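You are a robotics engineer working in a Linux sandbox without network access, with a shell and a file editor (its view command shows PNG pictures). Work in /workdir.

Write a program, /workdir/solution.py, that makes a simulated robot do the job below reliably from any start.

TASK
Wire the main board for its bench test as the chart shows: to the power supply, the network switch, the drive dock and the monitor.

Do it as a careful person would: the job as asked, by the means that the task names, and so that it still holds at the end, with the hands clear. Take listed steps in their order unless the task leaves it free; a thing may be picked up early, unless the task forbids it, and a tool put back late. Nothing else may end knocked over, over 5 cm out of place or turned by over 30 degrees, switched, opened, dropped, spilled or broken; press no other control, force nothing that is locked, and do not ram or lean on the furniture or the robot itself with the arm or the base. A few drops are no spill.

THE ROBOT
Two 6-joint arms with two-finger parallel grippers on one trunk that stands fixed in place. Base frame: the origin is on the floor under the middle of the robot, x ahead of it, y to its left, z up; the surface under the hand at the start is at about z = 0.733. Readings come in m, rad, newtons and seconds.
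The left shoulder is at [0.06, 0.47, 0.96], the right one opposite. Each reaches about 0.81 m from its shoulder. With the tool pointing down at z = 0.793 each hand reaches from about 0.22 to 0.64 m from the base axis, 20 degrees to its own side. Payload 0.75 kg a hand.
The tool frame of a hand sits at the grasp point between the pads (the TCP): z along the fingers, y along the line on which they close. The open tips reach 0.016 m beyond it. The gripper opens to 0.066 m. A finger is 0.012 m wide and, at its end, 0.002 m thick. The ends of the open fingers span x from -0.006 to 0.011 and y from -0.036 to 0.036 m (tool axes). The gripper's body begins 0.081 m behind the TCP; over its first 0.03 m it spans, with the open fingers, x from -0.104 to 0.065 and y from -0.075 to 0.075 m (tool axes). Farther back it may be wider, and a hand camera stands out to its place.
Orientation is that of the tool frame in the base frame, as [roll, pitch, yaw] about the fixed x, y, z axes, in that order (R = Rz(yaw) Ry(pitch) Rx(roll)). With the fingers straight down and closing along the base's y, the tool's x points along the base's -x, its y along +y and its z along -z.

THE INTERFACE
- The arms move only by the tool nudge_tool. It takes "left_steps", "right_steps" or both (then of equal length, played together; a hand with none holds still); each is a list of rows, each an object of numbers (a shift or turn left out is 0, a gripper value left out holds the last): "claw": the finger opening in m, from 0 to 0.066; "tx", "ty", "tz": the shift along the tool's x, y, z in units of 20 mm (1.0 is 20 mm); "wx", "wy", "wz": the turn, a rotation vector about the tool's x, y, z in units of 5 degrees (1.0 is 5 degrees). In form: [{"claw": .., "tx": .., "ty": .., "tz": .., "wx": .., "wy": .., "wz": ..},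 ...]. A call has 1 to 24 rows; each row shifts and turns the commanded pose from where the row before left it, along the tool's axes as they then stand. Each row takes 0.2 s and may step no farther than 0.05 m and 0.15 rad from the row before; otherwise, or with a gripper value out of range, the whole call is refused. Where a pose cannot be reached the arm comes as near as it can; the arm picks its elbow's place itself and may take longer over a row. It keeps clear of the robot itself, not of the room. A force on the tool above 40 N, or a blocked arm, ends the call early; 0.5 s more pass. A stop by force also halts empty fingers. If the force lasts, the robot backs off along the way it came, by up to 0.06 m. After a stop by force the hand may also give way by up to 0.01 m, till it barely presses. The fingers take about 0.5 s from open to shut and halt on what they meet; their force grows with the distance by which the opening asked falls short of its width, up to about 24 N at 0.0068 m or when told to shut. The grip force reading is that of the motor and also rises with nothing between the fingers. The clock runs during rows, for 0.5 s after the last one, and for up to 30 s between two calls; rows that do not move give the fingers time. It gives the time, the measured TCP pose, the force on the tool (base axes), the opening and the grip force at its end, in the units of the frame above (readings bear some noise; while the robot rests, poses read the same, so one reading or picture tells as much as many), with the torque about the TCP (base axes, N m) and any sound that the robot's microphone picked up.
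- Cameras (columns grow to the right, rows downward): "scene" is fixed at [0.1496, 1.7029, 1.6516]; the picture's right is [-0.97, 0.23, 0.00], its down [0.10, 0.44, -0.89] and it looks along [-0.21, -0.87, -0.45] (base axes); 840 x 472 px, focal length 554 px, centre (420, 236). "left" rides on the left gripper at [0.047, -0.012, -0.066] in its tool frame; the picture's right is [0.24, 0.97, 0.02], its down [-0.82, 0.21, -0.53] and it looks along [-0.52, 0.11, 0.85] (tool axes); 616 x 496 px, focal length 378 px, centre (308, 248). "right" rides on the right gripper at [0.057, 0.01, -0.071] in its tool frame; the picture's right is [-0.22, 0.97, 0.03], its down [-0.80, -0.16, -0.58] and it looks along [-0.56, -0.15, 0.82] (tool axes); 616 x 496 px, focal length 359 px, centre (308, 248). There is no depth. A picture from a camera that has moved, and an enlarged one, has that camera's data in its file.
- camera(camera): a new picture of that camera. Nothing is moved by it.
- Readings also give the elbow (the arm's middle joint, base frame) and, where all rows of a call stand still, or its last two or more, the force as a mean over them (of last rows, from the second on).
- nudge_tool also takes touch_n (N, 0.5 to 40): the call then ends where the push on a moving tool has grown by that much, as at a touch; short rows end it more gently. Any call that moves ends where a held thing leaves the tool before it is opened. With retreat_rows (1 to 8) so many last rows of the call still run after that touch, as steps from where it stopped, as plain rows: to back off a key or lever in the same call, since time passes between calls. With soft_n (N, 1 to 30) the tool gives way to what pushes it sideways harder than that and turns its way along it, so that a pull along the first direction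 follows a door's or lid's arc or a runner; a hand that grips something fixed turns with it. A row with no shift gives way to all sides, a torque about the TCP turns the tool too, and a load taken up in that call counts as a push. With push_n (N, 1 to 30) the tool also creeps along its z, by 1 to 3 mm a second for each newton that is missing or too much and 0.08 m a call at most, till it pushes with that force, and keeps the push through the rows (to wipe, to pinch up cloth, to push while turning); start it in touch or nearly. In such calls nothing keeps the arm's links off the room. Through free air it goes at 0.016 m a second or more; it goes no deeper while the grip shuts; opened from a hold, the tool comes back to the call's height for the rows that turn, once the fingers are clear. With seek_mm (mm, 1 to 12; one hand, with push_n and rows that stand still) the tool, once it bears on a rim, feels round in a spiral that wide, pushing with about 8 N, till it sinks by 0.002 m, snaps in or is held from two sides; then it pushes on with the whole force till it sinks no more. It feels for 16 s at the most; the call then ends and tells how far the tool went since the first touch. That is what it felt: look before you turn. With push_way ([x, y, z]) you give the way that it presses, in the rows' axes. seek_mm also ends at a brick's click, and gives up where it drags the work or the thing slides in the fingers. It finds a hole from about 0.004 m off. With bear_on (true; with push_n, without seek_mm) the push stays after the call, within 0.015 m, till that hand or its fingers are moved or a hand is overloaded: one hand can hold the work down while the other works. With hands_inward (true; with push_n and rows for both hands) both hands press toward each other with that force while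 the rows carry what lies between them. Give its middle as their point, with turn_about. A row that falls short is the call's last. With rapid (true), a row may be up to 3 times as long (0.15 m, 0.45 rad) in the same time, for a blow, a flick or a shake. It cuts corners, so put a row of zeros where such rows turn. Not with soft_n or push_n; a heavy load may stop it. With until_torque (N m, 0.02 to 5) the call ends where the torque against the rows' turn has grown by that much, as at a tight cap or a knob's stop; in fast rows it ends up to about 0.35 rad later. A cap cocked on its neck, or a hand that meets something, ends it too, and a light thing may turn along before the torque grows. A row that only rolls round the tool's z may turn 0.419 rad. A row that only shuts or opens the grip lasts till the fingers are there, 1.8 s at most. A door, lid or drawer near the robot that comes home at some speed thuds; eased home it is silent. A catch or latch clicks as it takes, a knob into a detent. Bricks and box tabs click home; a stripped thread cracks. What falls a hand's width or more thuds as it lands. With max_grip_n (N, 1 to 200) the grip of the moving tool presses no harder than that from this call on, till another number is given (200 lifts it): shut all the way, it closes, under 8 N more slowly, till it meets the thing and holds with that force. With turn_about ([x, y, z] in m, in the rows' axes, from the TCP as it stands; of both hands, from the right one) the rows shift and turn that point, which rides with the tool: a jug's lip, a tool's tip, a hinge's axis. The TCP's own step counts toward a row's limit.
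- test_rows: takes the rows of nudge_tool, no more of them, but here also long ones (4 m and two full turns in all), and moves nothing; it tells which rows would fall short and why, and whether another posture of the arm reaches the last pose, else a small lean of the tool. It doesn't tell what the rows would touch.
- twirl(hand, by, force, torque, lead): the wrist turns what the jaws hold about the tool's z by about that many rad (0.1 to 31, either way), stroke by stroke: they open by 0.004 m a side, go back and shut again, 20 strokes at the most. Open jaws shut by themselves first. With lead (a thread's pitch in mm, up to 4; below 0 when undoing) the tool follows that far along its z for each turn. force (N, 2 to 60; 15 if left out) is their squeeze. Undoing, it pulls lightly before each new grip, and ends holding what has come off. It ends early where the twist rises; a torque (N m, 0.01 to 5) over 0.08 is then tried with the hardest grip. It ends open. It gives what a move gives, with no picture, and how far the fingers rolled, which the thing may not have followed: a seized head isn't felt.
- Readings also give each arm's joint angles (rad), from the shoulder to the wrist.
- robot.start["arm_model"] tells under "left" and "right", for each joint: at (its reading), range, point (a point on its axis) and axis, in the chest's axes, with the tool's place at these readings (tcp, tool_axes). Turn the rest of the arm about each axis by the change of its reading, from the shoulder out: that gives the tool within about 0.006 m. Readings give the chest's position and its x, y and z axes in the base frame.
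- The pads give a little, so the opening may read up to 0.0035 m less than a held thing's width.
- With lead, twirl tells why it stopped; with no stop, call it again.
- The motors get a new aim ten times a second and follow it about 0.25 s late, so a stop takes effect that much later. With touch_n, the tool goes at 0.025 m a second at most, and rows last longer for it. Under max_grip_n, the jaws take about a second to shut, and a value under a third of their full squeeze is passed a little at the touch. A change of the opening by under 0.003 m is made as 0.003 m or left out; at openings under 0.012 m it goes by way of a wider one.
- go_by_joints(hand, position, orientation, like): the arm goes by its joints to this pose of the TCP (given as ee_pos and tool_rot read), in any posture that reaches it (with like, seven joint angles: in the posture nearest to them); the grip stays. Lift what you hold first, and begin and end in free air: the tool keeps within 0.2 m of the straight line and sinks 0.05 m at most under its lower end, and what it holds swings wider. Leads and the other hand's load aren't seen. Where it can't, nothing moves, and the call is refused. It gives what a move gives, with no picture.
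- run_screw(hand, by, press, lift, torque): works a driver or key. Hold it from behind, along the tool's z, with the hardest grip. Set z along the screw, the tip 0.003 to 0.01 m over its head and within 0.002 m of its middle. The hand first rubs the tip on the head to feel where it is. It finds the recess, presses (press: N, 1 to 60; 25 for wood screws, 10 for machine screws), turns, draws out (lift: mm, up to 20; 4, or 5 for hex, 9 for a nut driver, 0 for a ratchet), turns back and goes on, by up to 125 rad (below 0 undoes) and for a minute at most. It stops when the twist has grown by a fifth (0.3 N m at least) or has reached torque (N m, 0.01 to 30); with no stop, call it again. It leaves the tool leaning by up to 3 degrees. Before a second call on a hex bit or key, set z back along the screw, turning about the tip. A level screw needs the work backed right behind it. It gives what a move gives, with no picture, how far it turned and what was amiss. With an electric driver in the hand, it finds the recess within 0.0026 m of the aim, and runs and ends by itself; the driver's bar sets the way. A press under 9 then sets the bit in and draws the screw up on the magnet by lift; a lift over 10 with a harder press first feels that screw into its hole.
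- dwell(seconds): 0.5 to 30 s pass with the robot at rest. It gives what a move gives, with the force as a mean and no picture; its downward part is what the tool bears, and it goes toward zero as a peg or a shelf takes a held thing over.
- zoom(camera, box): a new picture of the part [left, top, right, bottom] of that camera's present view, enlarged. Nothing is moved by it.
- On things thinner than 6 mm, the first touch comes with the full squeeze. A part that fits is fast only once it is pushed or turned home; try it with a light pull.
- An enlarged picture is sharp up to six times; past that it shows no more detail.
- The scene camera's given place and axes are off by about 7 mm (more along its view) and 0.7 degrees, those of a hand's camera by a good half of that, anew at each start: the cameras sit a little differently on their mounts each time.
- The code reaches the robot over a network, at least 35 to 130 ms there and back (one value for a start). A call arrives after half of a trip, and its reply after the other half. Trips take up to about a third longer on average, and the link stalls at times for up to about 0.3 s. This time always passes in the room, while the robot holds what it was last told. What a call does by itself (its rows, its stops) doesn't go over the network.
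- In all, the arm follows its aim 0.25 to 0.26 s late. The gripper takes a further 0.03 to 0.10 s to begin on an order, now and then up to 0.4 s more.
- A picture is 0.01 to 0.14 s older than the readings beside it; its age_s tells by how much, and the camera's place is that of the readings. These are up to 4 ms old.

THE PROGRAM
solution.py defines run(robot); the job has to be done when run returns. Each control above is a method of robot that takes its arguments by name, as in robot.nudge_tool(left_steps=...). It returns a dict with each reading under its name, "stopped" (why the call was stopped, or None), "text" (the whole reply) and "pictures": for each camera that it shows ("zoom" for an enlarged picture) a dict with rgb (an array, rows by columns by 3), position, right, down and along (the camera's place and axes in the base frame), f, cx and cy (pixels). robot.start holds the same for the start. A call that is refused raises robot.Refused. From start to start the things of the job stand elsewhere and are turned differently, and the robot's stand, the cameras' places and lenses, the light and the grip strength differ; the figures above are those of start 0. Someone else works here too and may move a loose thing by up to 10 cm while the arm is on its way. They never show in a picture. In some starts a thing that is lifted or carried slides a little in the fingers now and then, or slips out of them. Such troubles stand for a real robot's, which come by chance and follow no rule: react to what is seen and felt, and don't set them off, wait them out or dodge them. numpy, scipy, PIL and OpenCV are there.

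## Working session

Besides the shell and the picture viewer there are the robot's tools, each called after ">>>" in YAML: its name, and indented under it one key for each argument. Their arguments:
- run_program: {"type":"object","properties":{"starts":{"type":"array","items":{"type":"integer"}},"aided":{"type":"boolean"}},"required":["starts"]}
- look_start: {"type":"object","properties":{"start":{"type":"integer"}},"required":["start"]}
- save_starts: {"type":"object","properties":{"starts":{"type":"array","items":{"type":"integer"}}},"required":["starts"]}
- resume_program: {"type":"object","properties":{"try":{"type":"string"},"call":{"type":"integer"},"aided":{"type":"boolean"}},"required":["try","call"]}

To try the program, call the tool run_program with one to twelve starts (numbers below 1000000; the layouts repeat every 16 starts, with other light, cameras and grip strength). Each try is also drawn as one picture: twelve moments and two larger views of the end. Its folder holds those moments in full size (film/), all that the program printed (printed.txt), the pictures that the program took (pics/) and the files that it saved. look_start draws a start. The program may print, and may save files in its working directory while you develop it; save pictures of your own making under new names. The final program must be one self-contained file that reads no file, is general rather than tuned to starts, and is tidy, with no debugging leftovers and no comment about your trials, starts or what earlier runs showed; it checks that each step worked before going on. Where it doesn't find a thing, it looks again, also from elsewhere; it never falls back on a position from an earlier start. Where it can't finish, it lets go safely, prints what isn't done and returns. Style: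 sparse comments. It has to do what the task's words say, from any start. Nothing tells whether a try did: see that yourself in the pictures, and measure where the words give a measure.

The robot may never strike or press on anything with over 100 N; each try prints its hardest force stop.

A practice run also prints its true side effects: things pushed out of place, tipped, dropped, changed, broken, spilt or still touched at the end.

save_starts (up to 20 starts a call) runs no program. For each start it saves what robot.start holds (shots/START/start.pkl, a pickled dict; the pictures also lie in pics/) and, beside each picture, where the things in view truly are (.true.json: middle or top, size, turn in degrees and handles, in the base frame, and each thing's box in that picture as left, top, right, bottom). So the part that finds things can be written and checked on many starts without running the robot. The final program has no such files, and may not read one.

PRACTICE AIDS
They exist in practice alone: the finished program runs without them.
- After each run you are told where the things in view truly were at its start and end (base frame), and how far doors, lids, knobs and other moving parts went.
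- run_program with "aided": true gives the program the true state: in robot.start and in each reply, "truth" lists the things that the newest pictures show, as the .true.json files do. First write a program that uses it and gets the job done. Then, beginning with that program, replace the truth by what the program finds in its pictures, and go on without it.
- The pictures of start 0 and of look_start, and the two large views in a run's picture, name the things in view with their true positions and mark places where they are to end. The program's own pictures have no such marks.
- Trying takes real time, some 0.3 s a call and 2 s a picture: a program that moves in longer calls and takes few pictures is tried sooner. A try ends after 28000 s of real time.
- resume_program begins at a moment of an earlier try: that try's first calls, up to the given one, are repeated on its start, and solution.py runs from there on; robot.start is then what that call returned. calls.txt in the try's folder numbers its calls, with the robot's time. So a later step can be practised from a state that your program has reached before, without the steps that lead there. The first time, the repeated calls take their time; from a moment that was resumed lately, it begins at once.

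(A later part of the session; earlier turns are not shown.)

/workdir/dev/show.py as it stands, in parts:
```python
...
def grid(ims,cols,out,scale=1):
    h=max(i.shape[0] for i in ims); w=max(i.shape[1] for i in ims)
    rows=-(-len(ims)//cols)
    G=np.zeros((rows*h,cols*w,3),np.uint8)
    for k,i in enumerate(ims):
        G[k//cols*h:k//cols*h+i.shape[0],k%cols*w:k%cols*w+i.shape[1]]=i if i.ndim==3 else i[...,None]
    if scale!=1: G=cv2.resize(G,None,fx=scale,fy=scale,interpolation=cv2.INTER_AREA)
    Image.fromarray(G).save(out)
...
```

>>> run_program:
  starts: [3008,3009,3010,3011,3012,3013,3014,3015,3016,3017,3018,3019]

```text
start 3008: the program ran to its end; ended at 931 s after 956 calls; force stops 0; side effects: none; picture: runs/043_start3008/film.png
truly, at the start (base frame, m): red lead middle [0.308, 0.162, 0.735]; red plug middle [0.397, 0.229, 0.74], turned -92.0 degrees; red plug middle [0.442, 0.159, 0.74], turned -63.0 degrees; yellow lead middle [0.392, 0.048, 0.737]; yellow plug middle [0.519, 0.085, 0.74], turned -100.0 degrees; yellow plug middle [0.496, 0.054, 0.74], turned -83.0 degrees; blue lead middle [0.301, -0.038, 0.737]; blue plug middle [0.414, -0.027, 0.74], turned -118.0 degrees; blue plug middle [0.407, -0.128, 0.739], turned -117.0 degrees; white lead middle [0.362, -0.32, 0.736]; white plug middle [0.494, -0.302, 0.74], turned -92.0 degrees; white plug middle [0.457, -0.39, 0.74], turned -108.0 degrees; drive dock middle [0.594, -0.279, 0.794], turned -87.0 degrees; test monitor middle [0.59, -0.427, 0.833], turned -95.0 degrees; main board test rig middle [0.588, -0.082, 0.76], turned -90.0 degrees
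truly, at the end (base frame, m): red lead middle [0.431, 0.152, 0.756]; red plug middle [0.52, 0.301, 0.777], turned -96.0 degrees; red plug middle [0.525, 0.0, 0.777], turned -88.0 degrees; yellow lead middle [0.434, 0.028, 0.754]; yellow plug middle [0.566, 0.118, 0.777], turned -95.0 degrees; yellow plug middle [0.53, -0.055, 0.777], turned -88.0 degrees; blue lead middle [0.416, -0.187, 0.753]; blue plug middle [0.531, -0.11, 0.777], turned -87.0 degrees; blue plug middle [0.528, -0.266, 0.777], turned -96.0 degrees; white lead middle [0.422, -0.288, 0.752]; white plug middle [0.534, -0.164, 0.777], turned -86.0 degrees; white plug middle [0.514, -0.42, 0.777], turned -96.0 degrees; test monitor middle [0.592, -0.427, 0.833], turned -95.0 degrees; wireless card middle [0.57, 0.494, 0.746], turned -95.0 degrees; bench power supply middle [0.593, 0.293, 0.796], turned -97.0 degrees; green memory card middle [0.577, 0.573, 0.746], turned -95.0 degrees

start 3009: the program ran to its end; ended at 1019 s after 1070 calls; force stops 0; side effects: none; picture: runs/043_start3009/film.png
truly, at the start (base frame, m): red lead middle [0.274, 0.239, 0.735]; red plug middle [0.382, 0.299, 0.741], turned -80.0 degrees; red plug middle [0.398, 0.21, 0.741], turned -86.0 degrees; yellow lead middle [0.334, 0.068, 0.739]; yellow plug middle [0.479, 0.12, 0.741], turned -80.0 degrees; yellow plug middle [0.42, 0.012, 0.741], turned -84.0 degrees; blue lead middle [0.282, -0.053, 0.737]; blue plug middle [0.382, -0.047, 0.74], turned -119.0 degrees; blue plug middle [0.402, -0.115, 0.74], turned -91.0 degrees; white lead middle [0.326, -0.256, 0.737]; white plug middle [0.455, -0.276, 0.741], turned -122.0 degrees; white plug middle [0.398, -0.351, 0.741], turned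 -102.0 degrees; drive dock middle [0.585, -0.263, 0.793], turned -96.0 degrees; test monitor middle [0.558, -0.396, 0.831], turned -97.0 degrees; main board test rig middle [0.582, -0.061, 0.761], turned -100.0 degrees
truly, at the end (base frame, m): red lead middle [0.462, 0.174, 0.759]; red plug middle [0.556, 0.306, 0.777], turned -116.0 degrees; red plug middle [0.544, 0.009, 0.777], turned -99.0 degrees; yellow lead middle [0.437, 0.06, 0.754]; yellow plug middle [0.558, 0.126, 0.777], turned -96.0 degrees; yellow plug middle [0.539, -0.043, 0.777], turned -99.0 degrees; blue lead middle [0.412, -0.157, 0.754]; blue plug middle [0.532, -0.096, 0.777], turned -96.0 degrees; white lead middle [0.41, -0.254, 0.754]; white plug middle [0.526, -0.149, 0.777], turned -96.0 degrees; white plug middle [0.5, -0.389, 0.777], turned -96.0 degrees; test monitor middle [0.575, -0.398, 0.831], turned -96.0 degrees; wireless card middle [0.566, 0.524, 0.748], turned -96.0 degrees; drive dock middle [0.59, -0.265, 0.793], turned -96.0 degrees; bench power supply middle [0.619, 0.272, 0.796], turned -119.0 degrees; green memory card middle [0.574, 0.604, 0.747], turned -96.0 degrees

start 3010: the program ran to its end; ended at 966 s after 1059 calls; force stops 0; side effects: none; picture: runs/043_start3010/film.png
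truly, at the start (base frame, m): red lead middle [0.303, 0.309, 0.739]; red plug middle [0.389, 0.409, 0.743], turned -54.0 degrees; red plug middle [0.428, 0.318, 0.743], turned -69.0 degrees; yellow lead middle [0.346, 0.169, 0.739]; yellow plug middle [0.477, 0.196, 0.743], turned -78.0 degrees; yellow plug middle [0.45, 0.13, 0.743], turned -86.0 degrees; blue lead middle [0.354, -0.089, 0.739]; blue plug middle [0.447, -0.084, 0.742], turned -144.0 degrees; blue plug middle [0.465, -0.193, 0.742], turned -119.0 degrees; white lead middle [0.266, -0.355, 0.738]; white plug middle [0.334, -0.239, 0.743], turned -51.0 degrees; white plug middle [0.381, -0.326, 0.743], turned -39.0 degrees; network switch middle [0.57, 0.248, 0.773], turned -89.0 degrees; main board test rig middle [0.586, 0.019, 0.764], turned -90.0 degrees; bench power supply middle [0.525, 0.41, 0.8], turned -126.0 degrees; drive dock middle [0.602, -0.176, 0.798], turned -87.0 degrees
truly, at the end (base frame, m): red lead middle [0.417, 0.265, 0.763]; red plug middle [0.478, 0.421, 0.78], turned -112.0 degrees; red plug middle [0.513, 0.099, 0.78], turned -90.0 degrees; yellow lead middle [0.401, 0.143, 0.756]; yellow plug middle [0.508, 0.239, 0.78], turned -87.0 degrees; yellow plug middle [0.517, 0.043, 0.78], turned -89.0 degrees; blue lead middle [0.408, -0.107, 0.757]; blue plug middle [0.517, -0.012, 0.78], turned -87.0 degrees; white lead middle [0.421, -0.194, 0.76]; white plug middle [0.52, -0.067, 0.781], turned -88.0 degrees; white plug middle [0.531, -0.314, 0.78], turned -88.0 degrees; bench power supply middle [0.546, 0.39, 0.8], turned -116.0 degrees; wireless card middle [0.462, 0.599, 0.749], turned -87.0 degrees; clock coin cell middle [0.527, 0.607, 0.749], turned -87.0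 degrees; test monitor middle [0.61, -0.311, 0.837], turned -87.0 degrees; green memory card middle [0.459, 0.679, 0.749], turned -87.0 degrees

start 3011: the program ran to its end; ended at 997 s after 1167 calls; force stops 1, the hardest at 40 N; side effects: none; picture: runs/043_start3011/film.png
truly, at the start (base frame, m): red lead middle [0.316, 0.214, 0.745]; red plug middle [0.352, 0.298, 0.748], turned -55.0 degrees; red plug middle [0.419, 0.307, 0.748], turned -46.0 degrees; yellow lead middle [0.293, 0.061, 0.745]; yellow plug middle [0.406, 0.116, 0.749], turned -85.0 degrees; yellow plug middle [0.418, 0.006, 0.749], turned -96.0 degrees; blue lead middle [0.319, -0.148, 0.746]; blue plug middle [0.406, -0.09, 0.748], turned -77.0 degrees; blue plug middle [0.439, -0.127, 0.75], turned -88.0 degrees; white lead middle [0.346, -0.119, 0.746]; white plug middle [0.478, -0.125, 0.748], turned -144.0 degrees; white plug middle [0.409, -0.236, 0.748], turned -115.0 degrees; drive dock middle [0.559, -0.153, 0.801], turned -87.0 degrees; main board test rig middle [0.555, 0.038, 0.769], turned -81.0 degrees; network switch middle [0.554, 0.242, 0.778], turned -86.0 degrees; test monitor middle [0.586, -0.309, 0.839], turned -82.0 degrees
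truly, at the end (base frame, m): red lead middle [0.375, 0.249, 0.765]; red plug middle [0.428, 0.413, 0.784], turned -88.0 degrees; red plug middle [0.499, 0.109, 0.785], turned -87.0 degrees; yellow lead middle [0.385, 0.143, 0.761]; yellow plug middle [0.49, 0.238, 0.785], turned -85.0 degrees; yellow plug middle [0.505, 0.056, 0.785], turned -87.0 degrees; blue lead middle [0.398, -0.094, 0.759]; white lead middle [0.42, -0.185, 0.769]; white plug middle [0.532, -0.311, 0.784], turned 94.0 degrees; bench power supply middle [0.501, 0.413, 0.804], turned -91.0 degrees; wireless card middle [0.426, 0.606, 0.755], turned -85.0 degrees; clock coin cell middle [0.491, 0.616, 0.755], turned -85.0 degrees; green memory card middle [0.428, 0.676, 0.754], turned -76.0 degrees; test monitor middle [0.608, -0.305, 0.839], turned -85.0 degrees; network switch middle [0.565, 0.244, 0.778], turned -85.0 degrees; orange board link middle [0.559, 0.636, 0.757], turned -85.0 degrees

start 3012: the program ran to its end; ended at 1105 s after 1235 calls; force stops 0; side effects: none; picture: runs/043_start3012/film.png
truly, at the start (base frame, m): red lead middle [0.322, 0.199, 0.746]; red plug middle [0.448, 0.246, 0.75], turned -91.0 degrees; red plug middle [0.43, 0.168, 0.75], turned -73.0 degrees; yellow lead middle [0.314, -0.029, 0.746]; yellow plug middle [0.398, 0.067, 0.75], turned -61.0 degrees; yellow plug middle [0.44, -0.011, 0.751], turned -59.0 degrees; blue lead middle [0.358, -0.055, 0.747]; blue plug middle [0.487, -0.105, 0.749], turned -127.0 degrees; blue plug middle [0.4, -0.167, 0.749], turned -135.0 degrees; white lead middle [0.363, -0.338, 0.746]; white plug middle [0.458, -0.244, 0.75], turned -65.0 degrees; white plug middle [0.474, -0.319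, 0.75], turned -56.0 degrees; network switch middle [0.59, 0.114, 0.78], turned -87.0 degrees; drive dock middle [0.599, -0.296, 0.804], turned -92.0 degrees; test monitor middle [0.588, -0.434, 0.843], turned -88.0 degrees; bench power supply middle [0.54, 0.279, 0.807], turned -38.0 degrees
truly, at the end (base frame, m): red lead middle [0.403, 0.08, 0.764]; red plug middle [0.482, 0.227, 0.787], turned -54.0 degrees; red plug middle [0.53, -0.015, 0.787], turned -91.0 degrees; yellow lead middle [0.427, -0.001, 0.764]; yellow plug middle [0.534, 0.117, 0.787], turned -89.0 degrees; yellow plug middle [0.533, -0.071, 0.787], turned -89.0 degrees; blue lead middle [0.423, -0.183, 0.77]; blue plug middle [0.53, -0.124, 0.787], turned -91.0 degrees; blue plug middle [0.529, -0.298, 0.787], turned -92.0 degrees; white lead middle [0.426, -0.305, 0.763]; white plug middle [0.53, -0.18, 0.787], turned -90.0 degrees; white plug middle [0.528, -0.431, 0.787], turned -91.0 degrees; bench power supply middle [0.543, 0.27, 0.807], turned -55.0 degrees; green memory card middle [0.507, 0.564, 0.756], turned -90.0 degrees; test monitor middle [0.606, -0.432, 0.843], turned -90.0 degrees; clock coin cell middle [0.571, 0.488, 0.756], turned -90.0 degrees

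start 3013: the program ran to its end; ended at 846 s after 916 calls; force stops 1, the hardest at 40 N; side effects: none; picture: runs/043_start3013/film.png
truly, at the start (base frame, m): red lead middle [0.259, 0.346, 0.739]; red plug middle [0.394, 0.38, 0.742], turned -87.0 degrees; red plug middle [0.357, 0.302, 0.742], turned -92.0 degrees; yellow lead middle [0.301, 0.212, 0.739]; yellow plug middle [0.383, 0.142, 0.743], turned -169.0 degrees; yellow plug middle [0.369, 0.11, 0.743], turned -123.0 degrees; blue lead middle [0.301, -0.183, 0.741]; blue plug middle [0.357, -0.127, 0.742], turned -45.0 degrees; blue plug middle [0.439, -0.125, 0.742], turned -48.0 degrees; white lead middle [0.261, -0.248, 0.739]; white plug middle [0.376, -0.28, 0.742], turned -120.0 degrees; white plug middle [0.351, -0.333, 0.742], turned -119.0 degrees; network switch middle [0.554, 0.232, 0.773], turned -87.0 degrees; main board test rig middle [0.545, 0.024, 0.764], turned -81.0 degrees; drive dock middle [0.57, -0.173, 0.798], turned -84.0 degrees; bench power supply middle [0.531, 0.365, 0.801], turned -77.0 degrees
truly, at the end (base frame, m): red lead middle [0.371, 0.222, 0.76]; red plug middle [0.465, 0.362, 0.781], turned -81.0 degrees; red plug middle [0.482, 0.098, 0.78], turned -89.0 degrees; yellow lead middle [0.368, 0.129, 0.756]; yellow plug middle [0.477, 0.228, 0.781], turned -87.0 degrees; yellow plug middle [0.487, 0.042, 0.781], turned -89.0 degrees; blue lead middle [0.384, -0.073, 0.757]; blue plug middle [0.488, -0.014, 0.781], turned -86.0 degrees; blue plug middle [0.497, -0.175, 0.781], turned -87.0 degrees; white lead middle [0.394, -0.202, 0.757]; white plug middle [0.491, -0.069, 0.781], turned -87.0 degrees; white plug middle [0.505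, -0.321, 0.781], turned -87.0 degrees; bench power supply middle [0.54, 0.372, 0.801], turned -83.0 degrees; wireless card middle [0.43, 0.591, 0.749], turned -87.0 degrees; clock coin cell middle [0.495, 0.6, 0.749], turned -87.0 degrees; test monitor middle [0.585, -0.317, 0.838], turned -87.0 degrees

start 3014: the program ran to its end; ended at 1084 s after 1024 calls; force stops 0; side effects: none; picture: runs/043_start3014/film.png
truly, at the start (base frame, m): red lead middle [0.265, 0.288, 0.748]; red plug middle [0.399, 0.24, 0.753], turned -123.0 degrees; red plug middle [0.316, 0.194, 0.753], turned -118.0 degrees; yellow lead middle [0.312, 0.081, 0.75]; yellow plug middle [0.426, 0.139, 0.753], turned -83.0 degrees; yellow plug middle [0.436, 0.05, 0.753], turned -85.0 degrees; blue lead middle [0.254, -0.017, 0.75]; blue plug middle [0.372, 0.004, 0.753], turned -108.0 degrees; blue plug middle [0.365, -0.081, 0.752], turned -100.0 degrees; white lead middle [0.262, -0.273, 0.749]; white plug middle [0.353, -0.182, 0.753], turned -60.0 degrees; white plug middle [0.385, -0.27, 0.753], turned -75.0 degrees; drive dock middle [0.532, -0.233, 0.807], turned -99.0 degrees; test monitor middle [0.535, -0.379, 0.847], turned -96.0 degrees; main board test rig middle [0.556, -0.042, 0.774], turned -102.0 degrees; network switch middle [0.571, 0.162, 0.783], turned -99.0 degrees
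truly, at the end (base frame, m): red lead middle [0.451, 0.243, 0.776]; red plug middle [0.516, 0.402, 0.79], turned -124.0 degrees; red plug middle [0.504, 0.051, 0.79], turned -99.0 degrees; yellow lead middle [0.4, 0.063, 0.77]; yellow plug middle [0.518, 0.165, 0.79], turned -95.0 degrees; yellow plug middle [0.5, -0.005, 0.79], turned -94.0 degrees; blue lead middle [0.377, -0.111, 0.769]; blue plug middle [0.492, -0.058, 0.79], turned -99.0 degrees; white lead middle [0.372, -0.233, 0.765]; white plug middle [0.459, -0.371, 0.79], turned -96.0 degrees; test monitor middle [0.537, -0.38, 0.847], turned -96.0 degrees; bench power supply middle [0.577, 0.36, 0.81], turned -125.0 degrees; wireless card middle [0.527, 0.542, 0.759], turned -96.0 degrees; drive dock middle [0.552, -0.238, 0.807], turned -96.0 degrees; green memory card middle [0.535, 0.621, 0.759], turned -96.0 degrees; clock coin cell middle [0.592, 0.54, 0.759], turned -96.0 degrees

start 3015: the program ran to its end; ended at 950 s after 1055 calls; force stops 1, the hardest at 40 N; side effects: none; picture: runs/043_start3015/film.png
truly, at the start (base frame, m): red lead middle [0.268, 0.197, 0.729]; red plug middle [0.391, 0.221, 0.734], turned -100.0 degrees; red plug middle [0.376, 0.133, 0.734], turned -99.0 degrees; yellow lead middle [0.381, 0.261, 0.731]; yellow plug middle [0.484, 0.197, 0.734], turned -158.0 degrees; yellow plug middle [0.435, 0.158, 0.734], turned -153.0 degrees; blue lead middle [0.303, -0.092, 0.73]; blue plug middle [0.414, -0.122, 0.733], turned -125.0 degrees; blue plug middle [0.378, -0.203, 0.733], turned -131.0 degrees; white lead middle [0.356, -0.294, 0.73]; white plug middle [0.493, -0.299, 0.734], turned -117.0 degrees; white plug middle [0.439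, -0.358, 0.734], turned -94.0 degrees; drive dock middle [0.556, -0.17, 0.786], turned -93.0 degrees; network switch middle [0.593, 0.225, 0.763], turned -82.0 degrees; main board test rig middle [0.601, 0.009, 0.754], turned -95.0 degrees; test monitor middle [0.601, -0.335, 0.824], turned -92.0 degrees
truly, at the end (base frame, m): red lead middle [0.439, 0.205, 0.75]; red plug middle [0.544, 0.343, 0.77], turned -62.0 degrees; yellow lead middle [0.432, 0.136, 0.747]; yellow plug middle [0.549, 0.234, 0.77], turned -91.0 degrees; yellow plug middle [0.542, 0.04, 0.77], turned -94.0 degrees; blue lead middle [0.411, -0.082, 0.746]; blue plug middle [0.538, -0.013, 0.77], turned -92.0 degrees; blue plug middle [0.507, -0.171, 0.77], turned -93.0 degrees; white lead middle [0.432, -0.197, 0.753]; white plug middle [0.535, -0.066, 0.77], turned -91.0 degrees; white plug middle [0.531, -0.333, 0.77], turned -92.0 degrees; wireless card middle [0.522, 0.583, 0.741], turned -92.0 degrees; bench power supply middle [0.608, 0.375, 0.789], turned -64.0 degrees; test monitor middle [0.606, -0.335, 0.824], turned -92.0 degrees; green memory card middle [0.525, 0.663, 0.74], turned -92.0 degrees; drive dock middle [0.583, -0.174, 0.786], turned -92.0 degrees

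start 3016: the program ran to its end; ended at 952 s after 1112 calls; force stops 0; side effects: none; picture: runs/043_start3016/film.png
truly, at the start (base frame, m): red lead middle [0.303, 0.374, 0.74]; red plug middle [0.422, 0.441, 0.744], turned -73.0 degrees; red plug middle [0.413, 0.324, 0.744], turned -103.0 degrees; yellow lead middle [0.375, 0.204, 0.74]; yellow plug middle [0.47, 0.283, 0.744], turned -65.0 degrees; yellow plug middle [0.508, 0.177, 0.744], turned -88.0 degrees; blue lead middle [0.363, 0.028, 0.74]; blue plug middle [0.507, -0.003, 0.743], turned -128.0 degrees; blue plug middle [0.422, -0.052, 0.743], turned -103.0 degrees; white lead middle [0.422, -0.245, 0.74]; white plug middle [0.421, -0.101, 0.744], turned -26.0 degrees; white plug middle [0.537, -0.185, 0.744], turned -26.0 degrees; network switch middle [0.581, 0.325, 0.773], turned -74.0 degrees; bench power supply middle [0.539, 0.506, 0.799], turned -81.0 degrees; drive dock middle [0.663, -0.056, 0.797], turned -85.0 degrees; test monitor middle [0.677, -0.209, 0.835], turned -84.0 degrees
truly, at the end (base frame, m): red lead middle [0.414, 0.326, 0.76]; red plug middle [0.496, 0.498, 0.78], turned -78.0 degrees; yellow lead middle [0.417, 0.217, 0.756]; yellow plug middle [0.521, 0.132, 0.78], turned -69.0 degrees; blue lead middle [0.458, -0.031, 0.757]; blue plug middle [0.54, 0.081, 0.78], turned -67.0 degrees; blue plug middle [0.59, -0.064, 0.78], turned -84.0 degrees; white lead middle [0.482, -0.116, 0.759]; white plug middle [0.56, 0.033, 0.78], turned -69.0 degrees; white plug middle [0.606, -0.217, 0.78], turned -84.0 degrees; bench power supply middle [0.567, 0.51, 0.799], turned -81.0 degrees; network switch middle [0.605, 0.34, 0.773], turned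 -81.0 degrees; wireless card middle [0.475, 0.689, 0.75], turned -84.0 degrees; clock coin cell middle [0.539, 0.701, 0.75], turned -84.0 degrees

start 3017: the program ran to its end; ended at 770 s after 917 calls; force stops 0; side effects: none; picture: runs/043_start3017/film.png
truly, at the start (base frame, m): red lead middle [0.291, 0.345, 0.731]; red plug middle [0.4, 0.363, 0.734], turned -111.0 degrees; red plug middle [0.405, 0.265, 0.734], turned -115.0 degrees; yellow lead middle [0.263, 0.12, 0.731]; yellow plug middle [0.353, 0.236, 0.735], turned -49.0 degrees; yellow plug middle [0.367, 0.136, 0.735], turned -45.0 degrees; blue lead middle [0.329, -0.073, 0.731]; blue plug middle [0.349, 0.048, 0.734], turned -19.0 degrees; blue plug middle [0.439, -0.002, 0.734], turned -40.0 degrees; white lead middle [0.317, -0.223, 0.731]; white plug middle [0.39, -0.203, 0.735], turned -126.0 degrees; white plug middle [0.443, -0.191, 0.734], turned -58.0 degrees; drive dock middle [0.534, -0.096, 0.787], turned -84.0 degrees; main board test rig middle [0.534, 0.098, 0.754], turned -78.0 degrees; network switch middle [0.501, 0.31, 0.763], turned -86.0 degrees; test monitor middle [0.569, -0.235, 0.824], turned -86.0 degrees
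truly, at the end (base frame, m): red lead middle [0.351, 0.293, 0.75]; red plug middle [0.423, 0.448, 0.77], turned -75.0 degrees; yellow lead middle [0.36, 0.207, 0.748]; yellow plug middle [0.466, 0.305, 0.77], turned -86.0 degrees; blue lead middle [0.372, -0.019, 0.747]; blue plug middle [0.489, -0.091, 0.77], turned -86.0 degrees; white lead middle [0.388, -0.126, 0.749]; white plug middle [0.499, -0.239, 0.77], turned -86.0 degrees; bench power supply middle [0.492, 0.464, 0.789], turned -78.0 degrees; network switch middle [0.539, 0.31, 0.763], turned -86.0 degrees; wireless card middle [0.406, 0.672, 0.741], turned -86.0 degrees; test monitor middle [0.574, -0.234, 0.824], turned -86.0 degrees; green memory card middle [0.401, 0.752, 0.741], turned -86.0 degrees

start 3018: the program ran to its end; ended at 931 s after 1015 calls; force stops 1, the hardest at 40 N; side effects: none; picture: runs/043_start3018/film.png
truly, at the start (base frame, m): red lead middle [0.301, 0.283, 0.749]; red plug middle [0.444, 0.283, 0.753], turned -102.0 degrees; red plug middle [0.376, 0.197, 0.753], turned -109.0 degrees; yellow lead middle [0.291, 0.015, 0.75]; yellow plug middle [0.401, 0.066, 0.754], turned -105.0 degrees; yellow plug middle [0.416, -0.059, 0.754], turned -83.0 degrees; blue lead middle [0.339, -0.17, 0.749]; blue plug middle [0.444, -0.097, 0.753], turned -69.0 degrees; blue plug middle [0.465, -0.208, 0.753], turned -90.0 degrees; white lead middle [0.346, -0.331, 0.749]; white plug middle [0.458, -0.274, 0.753], turned -88.0 degrees; white plug middle [0.46, -0.341, 0.753], turned -66.0 degrees; drive dock middle [0.568, -0.251, 0.807], turned -94.0 degrees; main board test rig middle [0.577, -0.061, 0.774], turned -100.0 degrees; network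 switch middle [0.592, 0.166, 0.783], turned -114.0 degrees; test monitor middle [0.575, -0.401, 0.845], turned -94.0 degrees
truly, at the end (base frame, m): red lead middle [0.44, 0.197, 0.775]; red plug middle [0.5, 0.369, 0.789], turned -96.0 degrees; yellow lead middle [0.422, 0.074, 0.766]; blue lead middle [0.406, -0.156, 0.766]; blue plug middle [0.524, -0.082, 0.79], turned -94.0 degrees; blue plug middle [0.512, -0.249, 0.79], turned -94.0 degrees; white lead middle [0.41, -0.26, 0.769]; white plug middle [0.52, -0.135, 0.79], turned -95.0 degrees; white plug middle [0.503, -0.395, 0.79], turned -94.0 degrees; bench power supply middle [0.572, 0.359, 0.809], turned -99.0 degrees; wireless card middle [0.532, 0.519, 0.76], turned -94.0 degrees; test monitor middle [0.579, -0.401, 0.845], turned -94.0 degrees; green memory card middle [0.537, 0.599, 0.759], turned -94.0 degrees; drive dock middle [0.589, -0.254, 0.807], turned -94.0 degrees; square processor middle [0.603, 0.595, 0.76], turned -94.0 degrees; green memory card middle [0.544, 0.699, 0.759], turned -94.0 degrees

start 3019: the program ran to its end; ended at 821 s after 889 calls; force stops 1, the hardest at 40 N; side effects: none; picture: runs/043_start3019/film.png
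truly, at the start (base frame, m): red lead middle [0.308, 0.409, 0.734]; red plug middle [0.449, 0.372, 0.738], turned -123.0 degrees; red plug middle [0.351, 0.3, 0.738], turned -126.0 degrees; yellow lead middle [0.293, 0.201, 0.734]; yellow plug middle [0.414, 0.217, 0.738], turned -112.0 degrees; yellow plug middle [0.402, 0.128, 0.738], turned -99.0 degrees; blue lead middle [0.265, 0.053, 0.734]; blue plug middle [0.374, 0.007, 0.737], turned -130.0 degrees; blue plug middle [0.341, -0.043, 0.737], turned -127.0 degrees; white lead middle [0.295, -0.249, 0.734]; white plug middle [0.399, -0.199, 0.738], turned -92.0 degrees; white plug middle [0.411, -0.239, 0.738], turned -58.0 degrees; drive dock middle [0.572, -0.146, 0.793], turned -89.0 degrees; network switch middle [0.567, 0.293, 0.768], turned -92.0 degrees; main board test rig middle [0.583, 0.052, 0.759], turned -85.0 degrees; test monitor middle [0.614, -0.295, 0.832], turned -88.0 degrees
truly, at the end (base frame, m): red lead middle [0.406, 0.266, 0.758]; red plug middle [0.483, 0.427, 0.775], turned -83.0 degrees; red plug middle [0.513, 0.12, 0.775], turned -87.0 degrees; yellow lead middle [0.4, 0.163, 0.751]; yellow plug middle [0.499, 0.28, 0.775], turned -84.0 degrees; yellow plug middle [0.52, 0.065, 0.775], turned -85.0 degrees; blue lead middle [0.408, -0.079, 0.751]; blue plug middle [0.523, 0.01, 0.775], turned -84.0 degrees; white lead middle [0.439, -0.185, 0.757]; white plug middle [0.553, -0.305, 0.775], turned -85.0 degrees; bench power supply middle [0.557, 0.435, 0.795], turned -85.0 degrees; wireless card middle [0.436, 0.612, 0.744], turned -85.0 degrees; clock coin cell middle [0.501, 0.624, 0.744], turned -85.0 degrees; network switch middle [0.576, 0.288, 0.768], turned -85.0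 degrees; green memory card middle [0.434, 0.698, 0.744], turned -103.0 degrees; test monitor middle [0.632, -0.298, 0.832], turned -85.0 degrees
```

```bash
cd /workdir; for s in $(seq 3008 3019); do echo "== $s: $(cat runs/043_start$s/printed.txt | tr '\n' '|')"; done; cat dev/pp.py; sed -n 1944,2085p solution.py
```

```text
== 3008: 
== 3009: 
== 3010: 
== 3011: 
== 3012: 
== 3013: 
== 3014: 
== 3015: 
== 3016: 
== 3017: 
== 3018: 
== 3019: 
# python3 dev/pp.py RUN cols scale start:call,call ...
import sys,glob,os,numpy as np,cv2
from PIL import Image
from show import grid,picfiles
ims=[]
if os.path.exists('v/a.png'): os.remove('v/a.png')
for a in sys.argv[4:]:
    s,ks=a.split(':'); F=picfiles(f'runs/{sys.argv[1]}_start{s}')
    for k in map(int,ks.split(',')):
        k=min(j for j in F if j>=k); im=np.ascontiguousarray(np.array(Image.open(F[k]).convert('RGB'))[::-1,::-1]); im=cv2.resize(im,(616,496))
        cv2.putText(im,f'{s}:{k}',(5,28),0,1,(0,255,0),2); ims.append(im)
grid(ims,int(sys.argv[2]),'v/a.png',float(sys.argv[3]))
    # ------------------------------------------------------------ the order of work

    def put_away(self, end):
        """After a setback: leaves the held plug in its socket or lays it down, and clears both hands."""
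        if arm := self.carrier:
            arm.relax()
            self.end_hold()
            plug, seat = arm.pose @ self.held, self.seat(arm, end)
            if seat[0] + self.tip_of(end) > MOUTH and norm(seat[1:3]) < 8 * MM:
                self.ajar[end] = shift(seat[0])
                self.let_go(arm)
            elif arm.width > 0.004 and plug[2, 3] > self.table + 0.02:
                if self.clearance(plug[:3, 3]) < 0.025:
                    arm.move(plug @ shift(-0.03) @ inv(self.held), step=0.005, free=False)
                    plug = arm.pose @ self.held
                self.held = unspun(self.held)
                places = [self.lying(end.colour, apply(plug, (-back, side, 0)), heading_of(plug))
                          for back in (0, 0.03, 0.06) for side in (0, 0.025, -0.025, 0.05, -0.05)]
                before = self.loose.get(end, plug)
                plug = min(places, key=lambda T: self.crowding(end, T, self.plugged) + 40 * apart(T, plug)
                           + 30 * apart(T, before) + min(arm.strain(T @ inv(self.held)), 20))
                arm.move(raised(plug, 0.06) @ inv(self.held), step=0.012, free=False)
                self.lay_down(arm, plug)
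            else:
                self.let_go(arm)
            self.loose[end] = self.lying(end.colour, plug[:3, 3], heading_of(plug))
        self.end_hold()
        for arm in self.arms:
            if arm.pose[2, 3] < self.table + 0.07:
                arm.move(raised(arm.pose, self.table + 0.09 - arm.pose[2, 3]), step=0.012)

    def attempt(self, end):
        clearing = end not in self.ajar and self.blocker(end)
        end = clearing or end
        (self.shifted if clearing else self.tries)[end] += 1
        try:
            for arm in self.arms:
                self.rest(arm)
            if self.tries[end] > 1 and not clearing and self.inspect(end):
                return
            if end in self.ajar:
                arm, place = self.take_in_socket(end), None
            else:
                arm, place = self.pick(end, self.plans_to_clear if clearing else self.plans_to_plug)
            if place is None:
                self.plug_in(arm, end)
                if end not in self.snapped:
                    self.inspect(end)
            else:
                self.carry(arm, place)
                self.lay_down(arm, place)
                self.loose[end] = place
                self.shifted[end] += not clearing
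        except self.mishaps:
            self.put_away(end)

    def fetch(self, name):
        """Draws a device nearer, by a plug that is already in it, if its free sockets are hard to reach."""
        handle = max((end for end in self.plugged if end.name == name), key=rank, default=None)
        if handle and self.worst_reach(handle) > 6:
            self.plugged.remove(handle)
            self.ajar[handle], self.tries[handle], self.unseen = np.eye(4), 1, 0.0
            with suppress(*self.mishaps):
                self.draw_back(self.take_in_socket(handle), handle)
            self.put_away(handle)

    def inspect(self, end):
        """Looks where the device stands and what is in its socket. True if the plug is home."""
        arm = self.nearer_arm(self.socket(*end)[:3, 3])
        for k, swing in enumerate(np.array([0, -22, 0, 22]) * SIDE[arm.hand] * DEG):
            if k == 2:
                self.find_panel(arm, end.name)
            socket = self.socket(*end)
            view = self.overlook(arm, apply(socket, (-0.01, 0, 0)), heading_of(socket) + swing, 12 * DEG, 0.2)
            if self.measure_panel(view, end.name) or k >= 2 and self.follow_panel(view, end.name):
                break
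        else:
            raise Setback(f"the {end.name} was not seen")
        mat = self.mat_colour(view)
        view = arm.look(around(self.socket(*end), (-50, 0), (-40, 40), (12, -18)))
        self.follow_panel(view, end.name, least=5)
        socket = levelled(self.socket(*end))
        home = self.in_view(view, socket)

        def best_fit(guesses, slack, rear_only):
            T, quality = best_of(fit_plug(view, end.colour, guess, slack, rear_only=rear_only) for guess in guesses)
            return inv(socket) @ self.in_room(view, T) if quality > 0.45 else None

        self.plugged.discard(end)
        self.ajar.pop(end, None)
        straight = best_fit([home @ shift(x) for x in (0, -0.005, -0.01)], (3, 1, 0.05, 0.1, 0.05, 2), True)
        leeway = 2.8 if end in self.snapped else min(0.5 + 0.4 * self.tries[end], 1.8)
        if straight is not None and straight[0, 3] > -leeway * MM:
            self.plugged.add(end)
            self.loose.pop(end, None)
            return True
        poses = [home @ frame(turn([0, -droop * DEG, swing * DEG])) @ shift(-x * MM) for x, droop, swing
                 in itertools.product(range(2, CHART[end.colour].tip, 2), range(0, 26, 5), range(-20, 21, 4))]
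        drooping = best_cover(view, end.colour, colour_masks(view, mat)[end.colour], poses, 0)[1]
        for T in (straight, best_fit([drooping], (2, 1, 0.5, 2, 3, 3), False)):
            if T is not None:
                self.ajar[end] = T
        return False

    def work(self):
        if not self.survey():
            raise Setback("not found: " + ", ".join(sorted(set(PANELS) - set(self.panels))))
        self.find_mat()
        self.homes = dict(self.panels)
        self.trails = {name: [T @ shift(-0.025), T] for name, T in self.panels.items()}
        for colour in CHART:
            self.allot(colour, self.loose_plugs(self.views, colour)[0])
        for limit in (6, 8, 10):
            while end := self.next_end(limit):
                self.attempt(end)
                if end not in self.plugged and self.tries[end] in (2, 4, 7):
                    self.fetch(end.name)
            for end in sorted(self.plugged | set(self.ajar), key=lambda end: self.socket(*end)[1, 3]):
                try:
                    self.inspect(end)
                except Setback as setback:
                    print(f"Not checked: the {end.colour} plug at the {end.name}, because {setback}.")
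            if len(self.plugged) == len(ENDS):
                break


def run(robot):
    job = Job(robot)
    try:
        job.work()
    except job.mishaps as trouble:
        print("Stopped:", trouble)
    for arm in job.arms:
        with suppress(*job.mishaps):
            if arm is job.carrier:
                job.let_go(arm)
            job.rest(arm)
    for end in ENDS:
        if end not in job.plugged:
            print(f"Not done: the {end.colour} lead is not plugged into the {end.name}.")
```

View /workdir/runs/043_start3012/film.png

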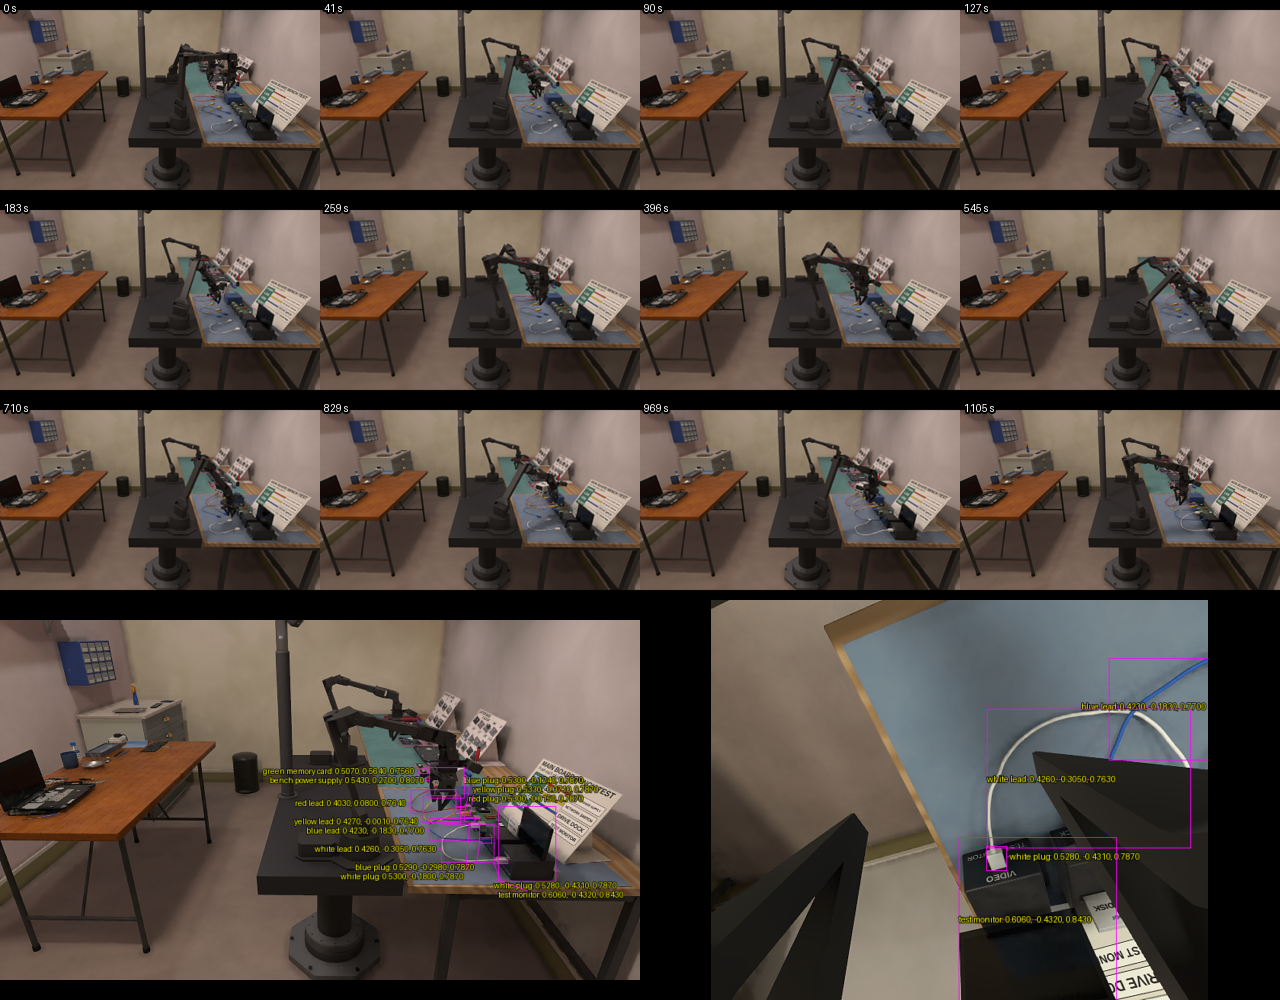

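```bash
cd /workdir && cat dev/show.py | head -40; tail -5 runs/043_start3008/calls.txt | cut -c1-250; grep -il "thud\|left the\|slid" runs/043_start*/calls.txt; ls runs/043_start3008/pics | tail -20
```

```text
import pickle,sys,numpy as np,cv2
from PIL import Image
def grid(ims,cols,out,scale=1):
    h=max(i.shape[0] for i in ims); w=max(i.shape[1] for i in ims)
    rows=-(-len(ims)//cols)
    G=np.zeros((rows*h,cols*w,3),np.uint8)
    for k,i in enumerate(ims):
        G[k//cols*h:k//cols*h+i.shape[0],k%cols*w:k%cols*w+i.shape[1]]=i if i.ndim==3 else i[...,None]
    if scale!=1: G=cv2.resize(G,None,fx=scale,fy=scale,interpolation=cv2.INTER_AREA)
    Image.fromarray(G).save(out)
def picfiles(d):
    import glob
    F=sorted((int(f.split('/')[-1].split('_')[0]),f) for f in glob.glob(d+'/pics/*.png'))
    F=[f for n,f in F if n>0]
    K=[int(l.split()[0]) for l in open(d+'/calls.txt') if l.split()[3] in('camera','zoom')]
    return dict(zip(K,F))
if __name__=='__main__':
    L=pickle.load(open(sys.argv[1]+'/log.pkl','rb'))
    idx=eval(sys.argv[2]) if len(sys.argv)>2 and sys.argv[2]!='all' else range(len(L))
    ims=[]
    for i in idx:
        im=L[i][2]['rgb']
        im=np.ascontiguousarray(im[::-1,::-1] if L[i][1]!='scene' else im)
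        cv2.putText(im,f'{i} {L[i][0]}',(5,20),0,.6,(255,255,0),1)
        ims.append(im)
    grid(ims,int(sys.argv[3]) if len(sys.argv)>3 else 3,'v/a.png',float(sys.argv[4]) if len(sys.argv)>4 else 1)
952 927.4 s nudge_tool
953 927.5 s camera
954 927.6 s zoom
955 929.9 s nudge_tool
956 930.7 s go_by_joints
982_right.json
982_right.png
983_zoom.json
983_zoom.png
985_right.json
985_right.png
986_zoom.json
986_zoom.png
988_right.json
988_right.png
989_zoom.json
989_zoom.png
991_right.json
991_right.png
992_zoom.json
992_zoom.png
994_right.json
994_right.png
995_zoom.json
995_zoom.png
```

```bash
cd /workdir && cat > dev/lastz.py <<'E'
import sys,glob,numpy as np,cv2
from PIL import Image
from show import grid
ims=[]
for s in sys.argv[3:]:
    F=sorted((int(f.split('/')[-1].split('_')[0]),f) for f in glob.glob(f'runs/{sys.argv[1]}_start{s}/pics/*zoom.png'))[-8:]
    for n,f in F[::-1]:
        im=np.ascontiguousarray(np.array(Image.open(f).convert('RGB'))[::-1,::-1]); im=cv2.resize(im,(240,200),interpolation=cv2.INTER_AREA)
        cv2.putText(im,s,(3,14),0,.5,(0,255,0),1); ims.append(im)
grid(ims,8,sys.argv[2])
E
python3 dev/lastz.py 043 v/a.png 3008 3009 3010 3011 3012 3013; python3 dev/lastz.py 043 v/b.png 3014 3015 3016 3017 3018 3019
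```

```text
(no output)
```

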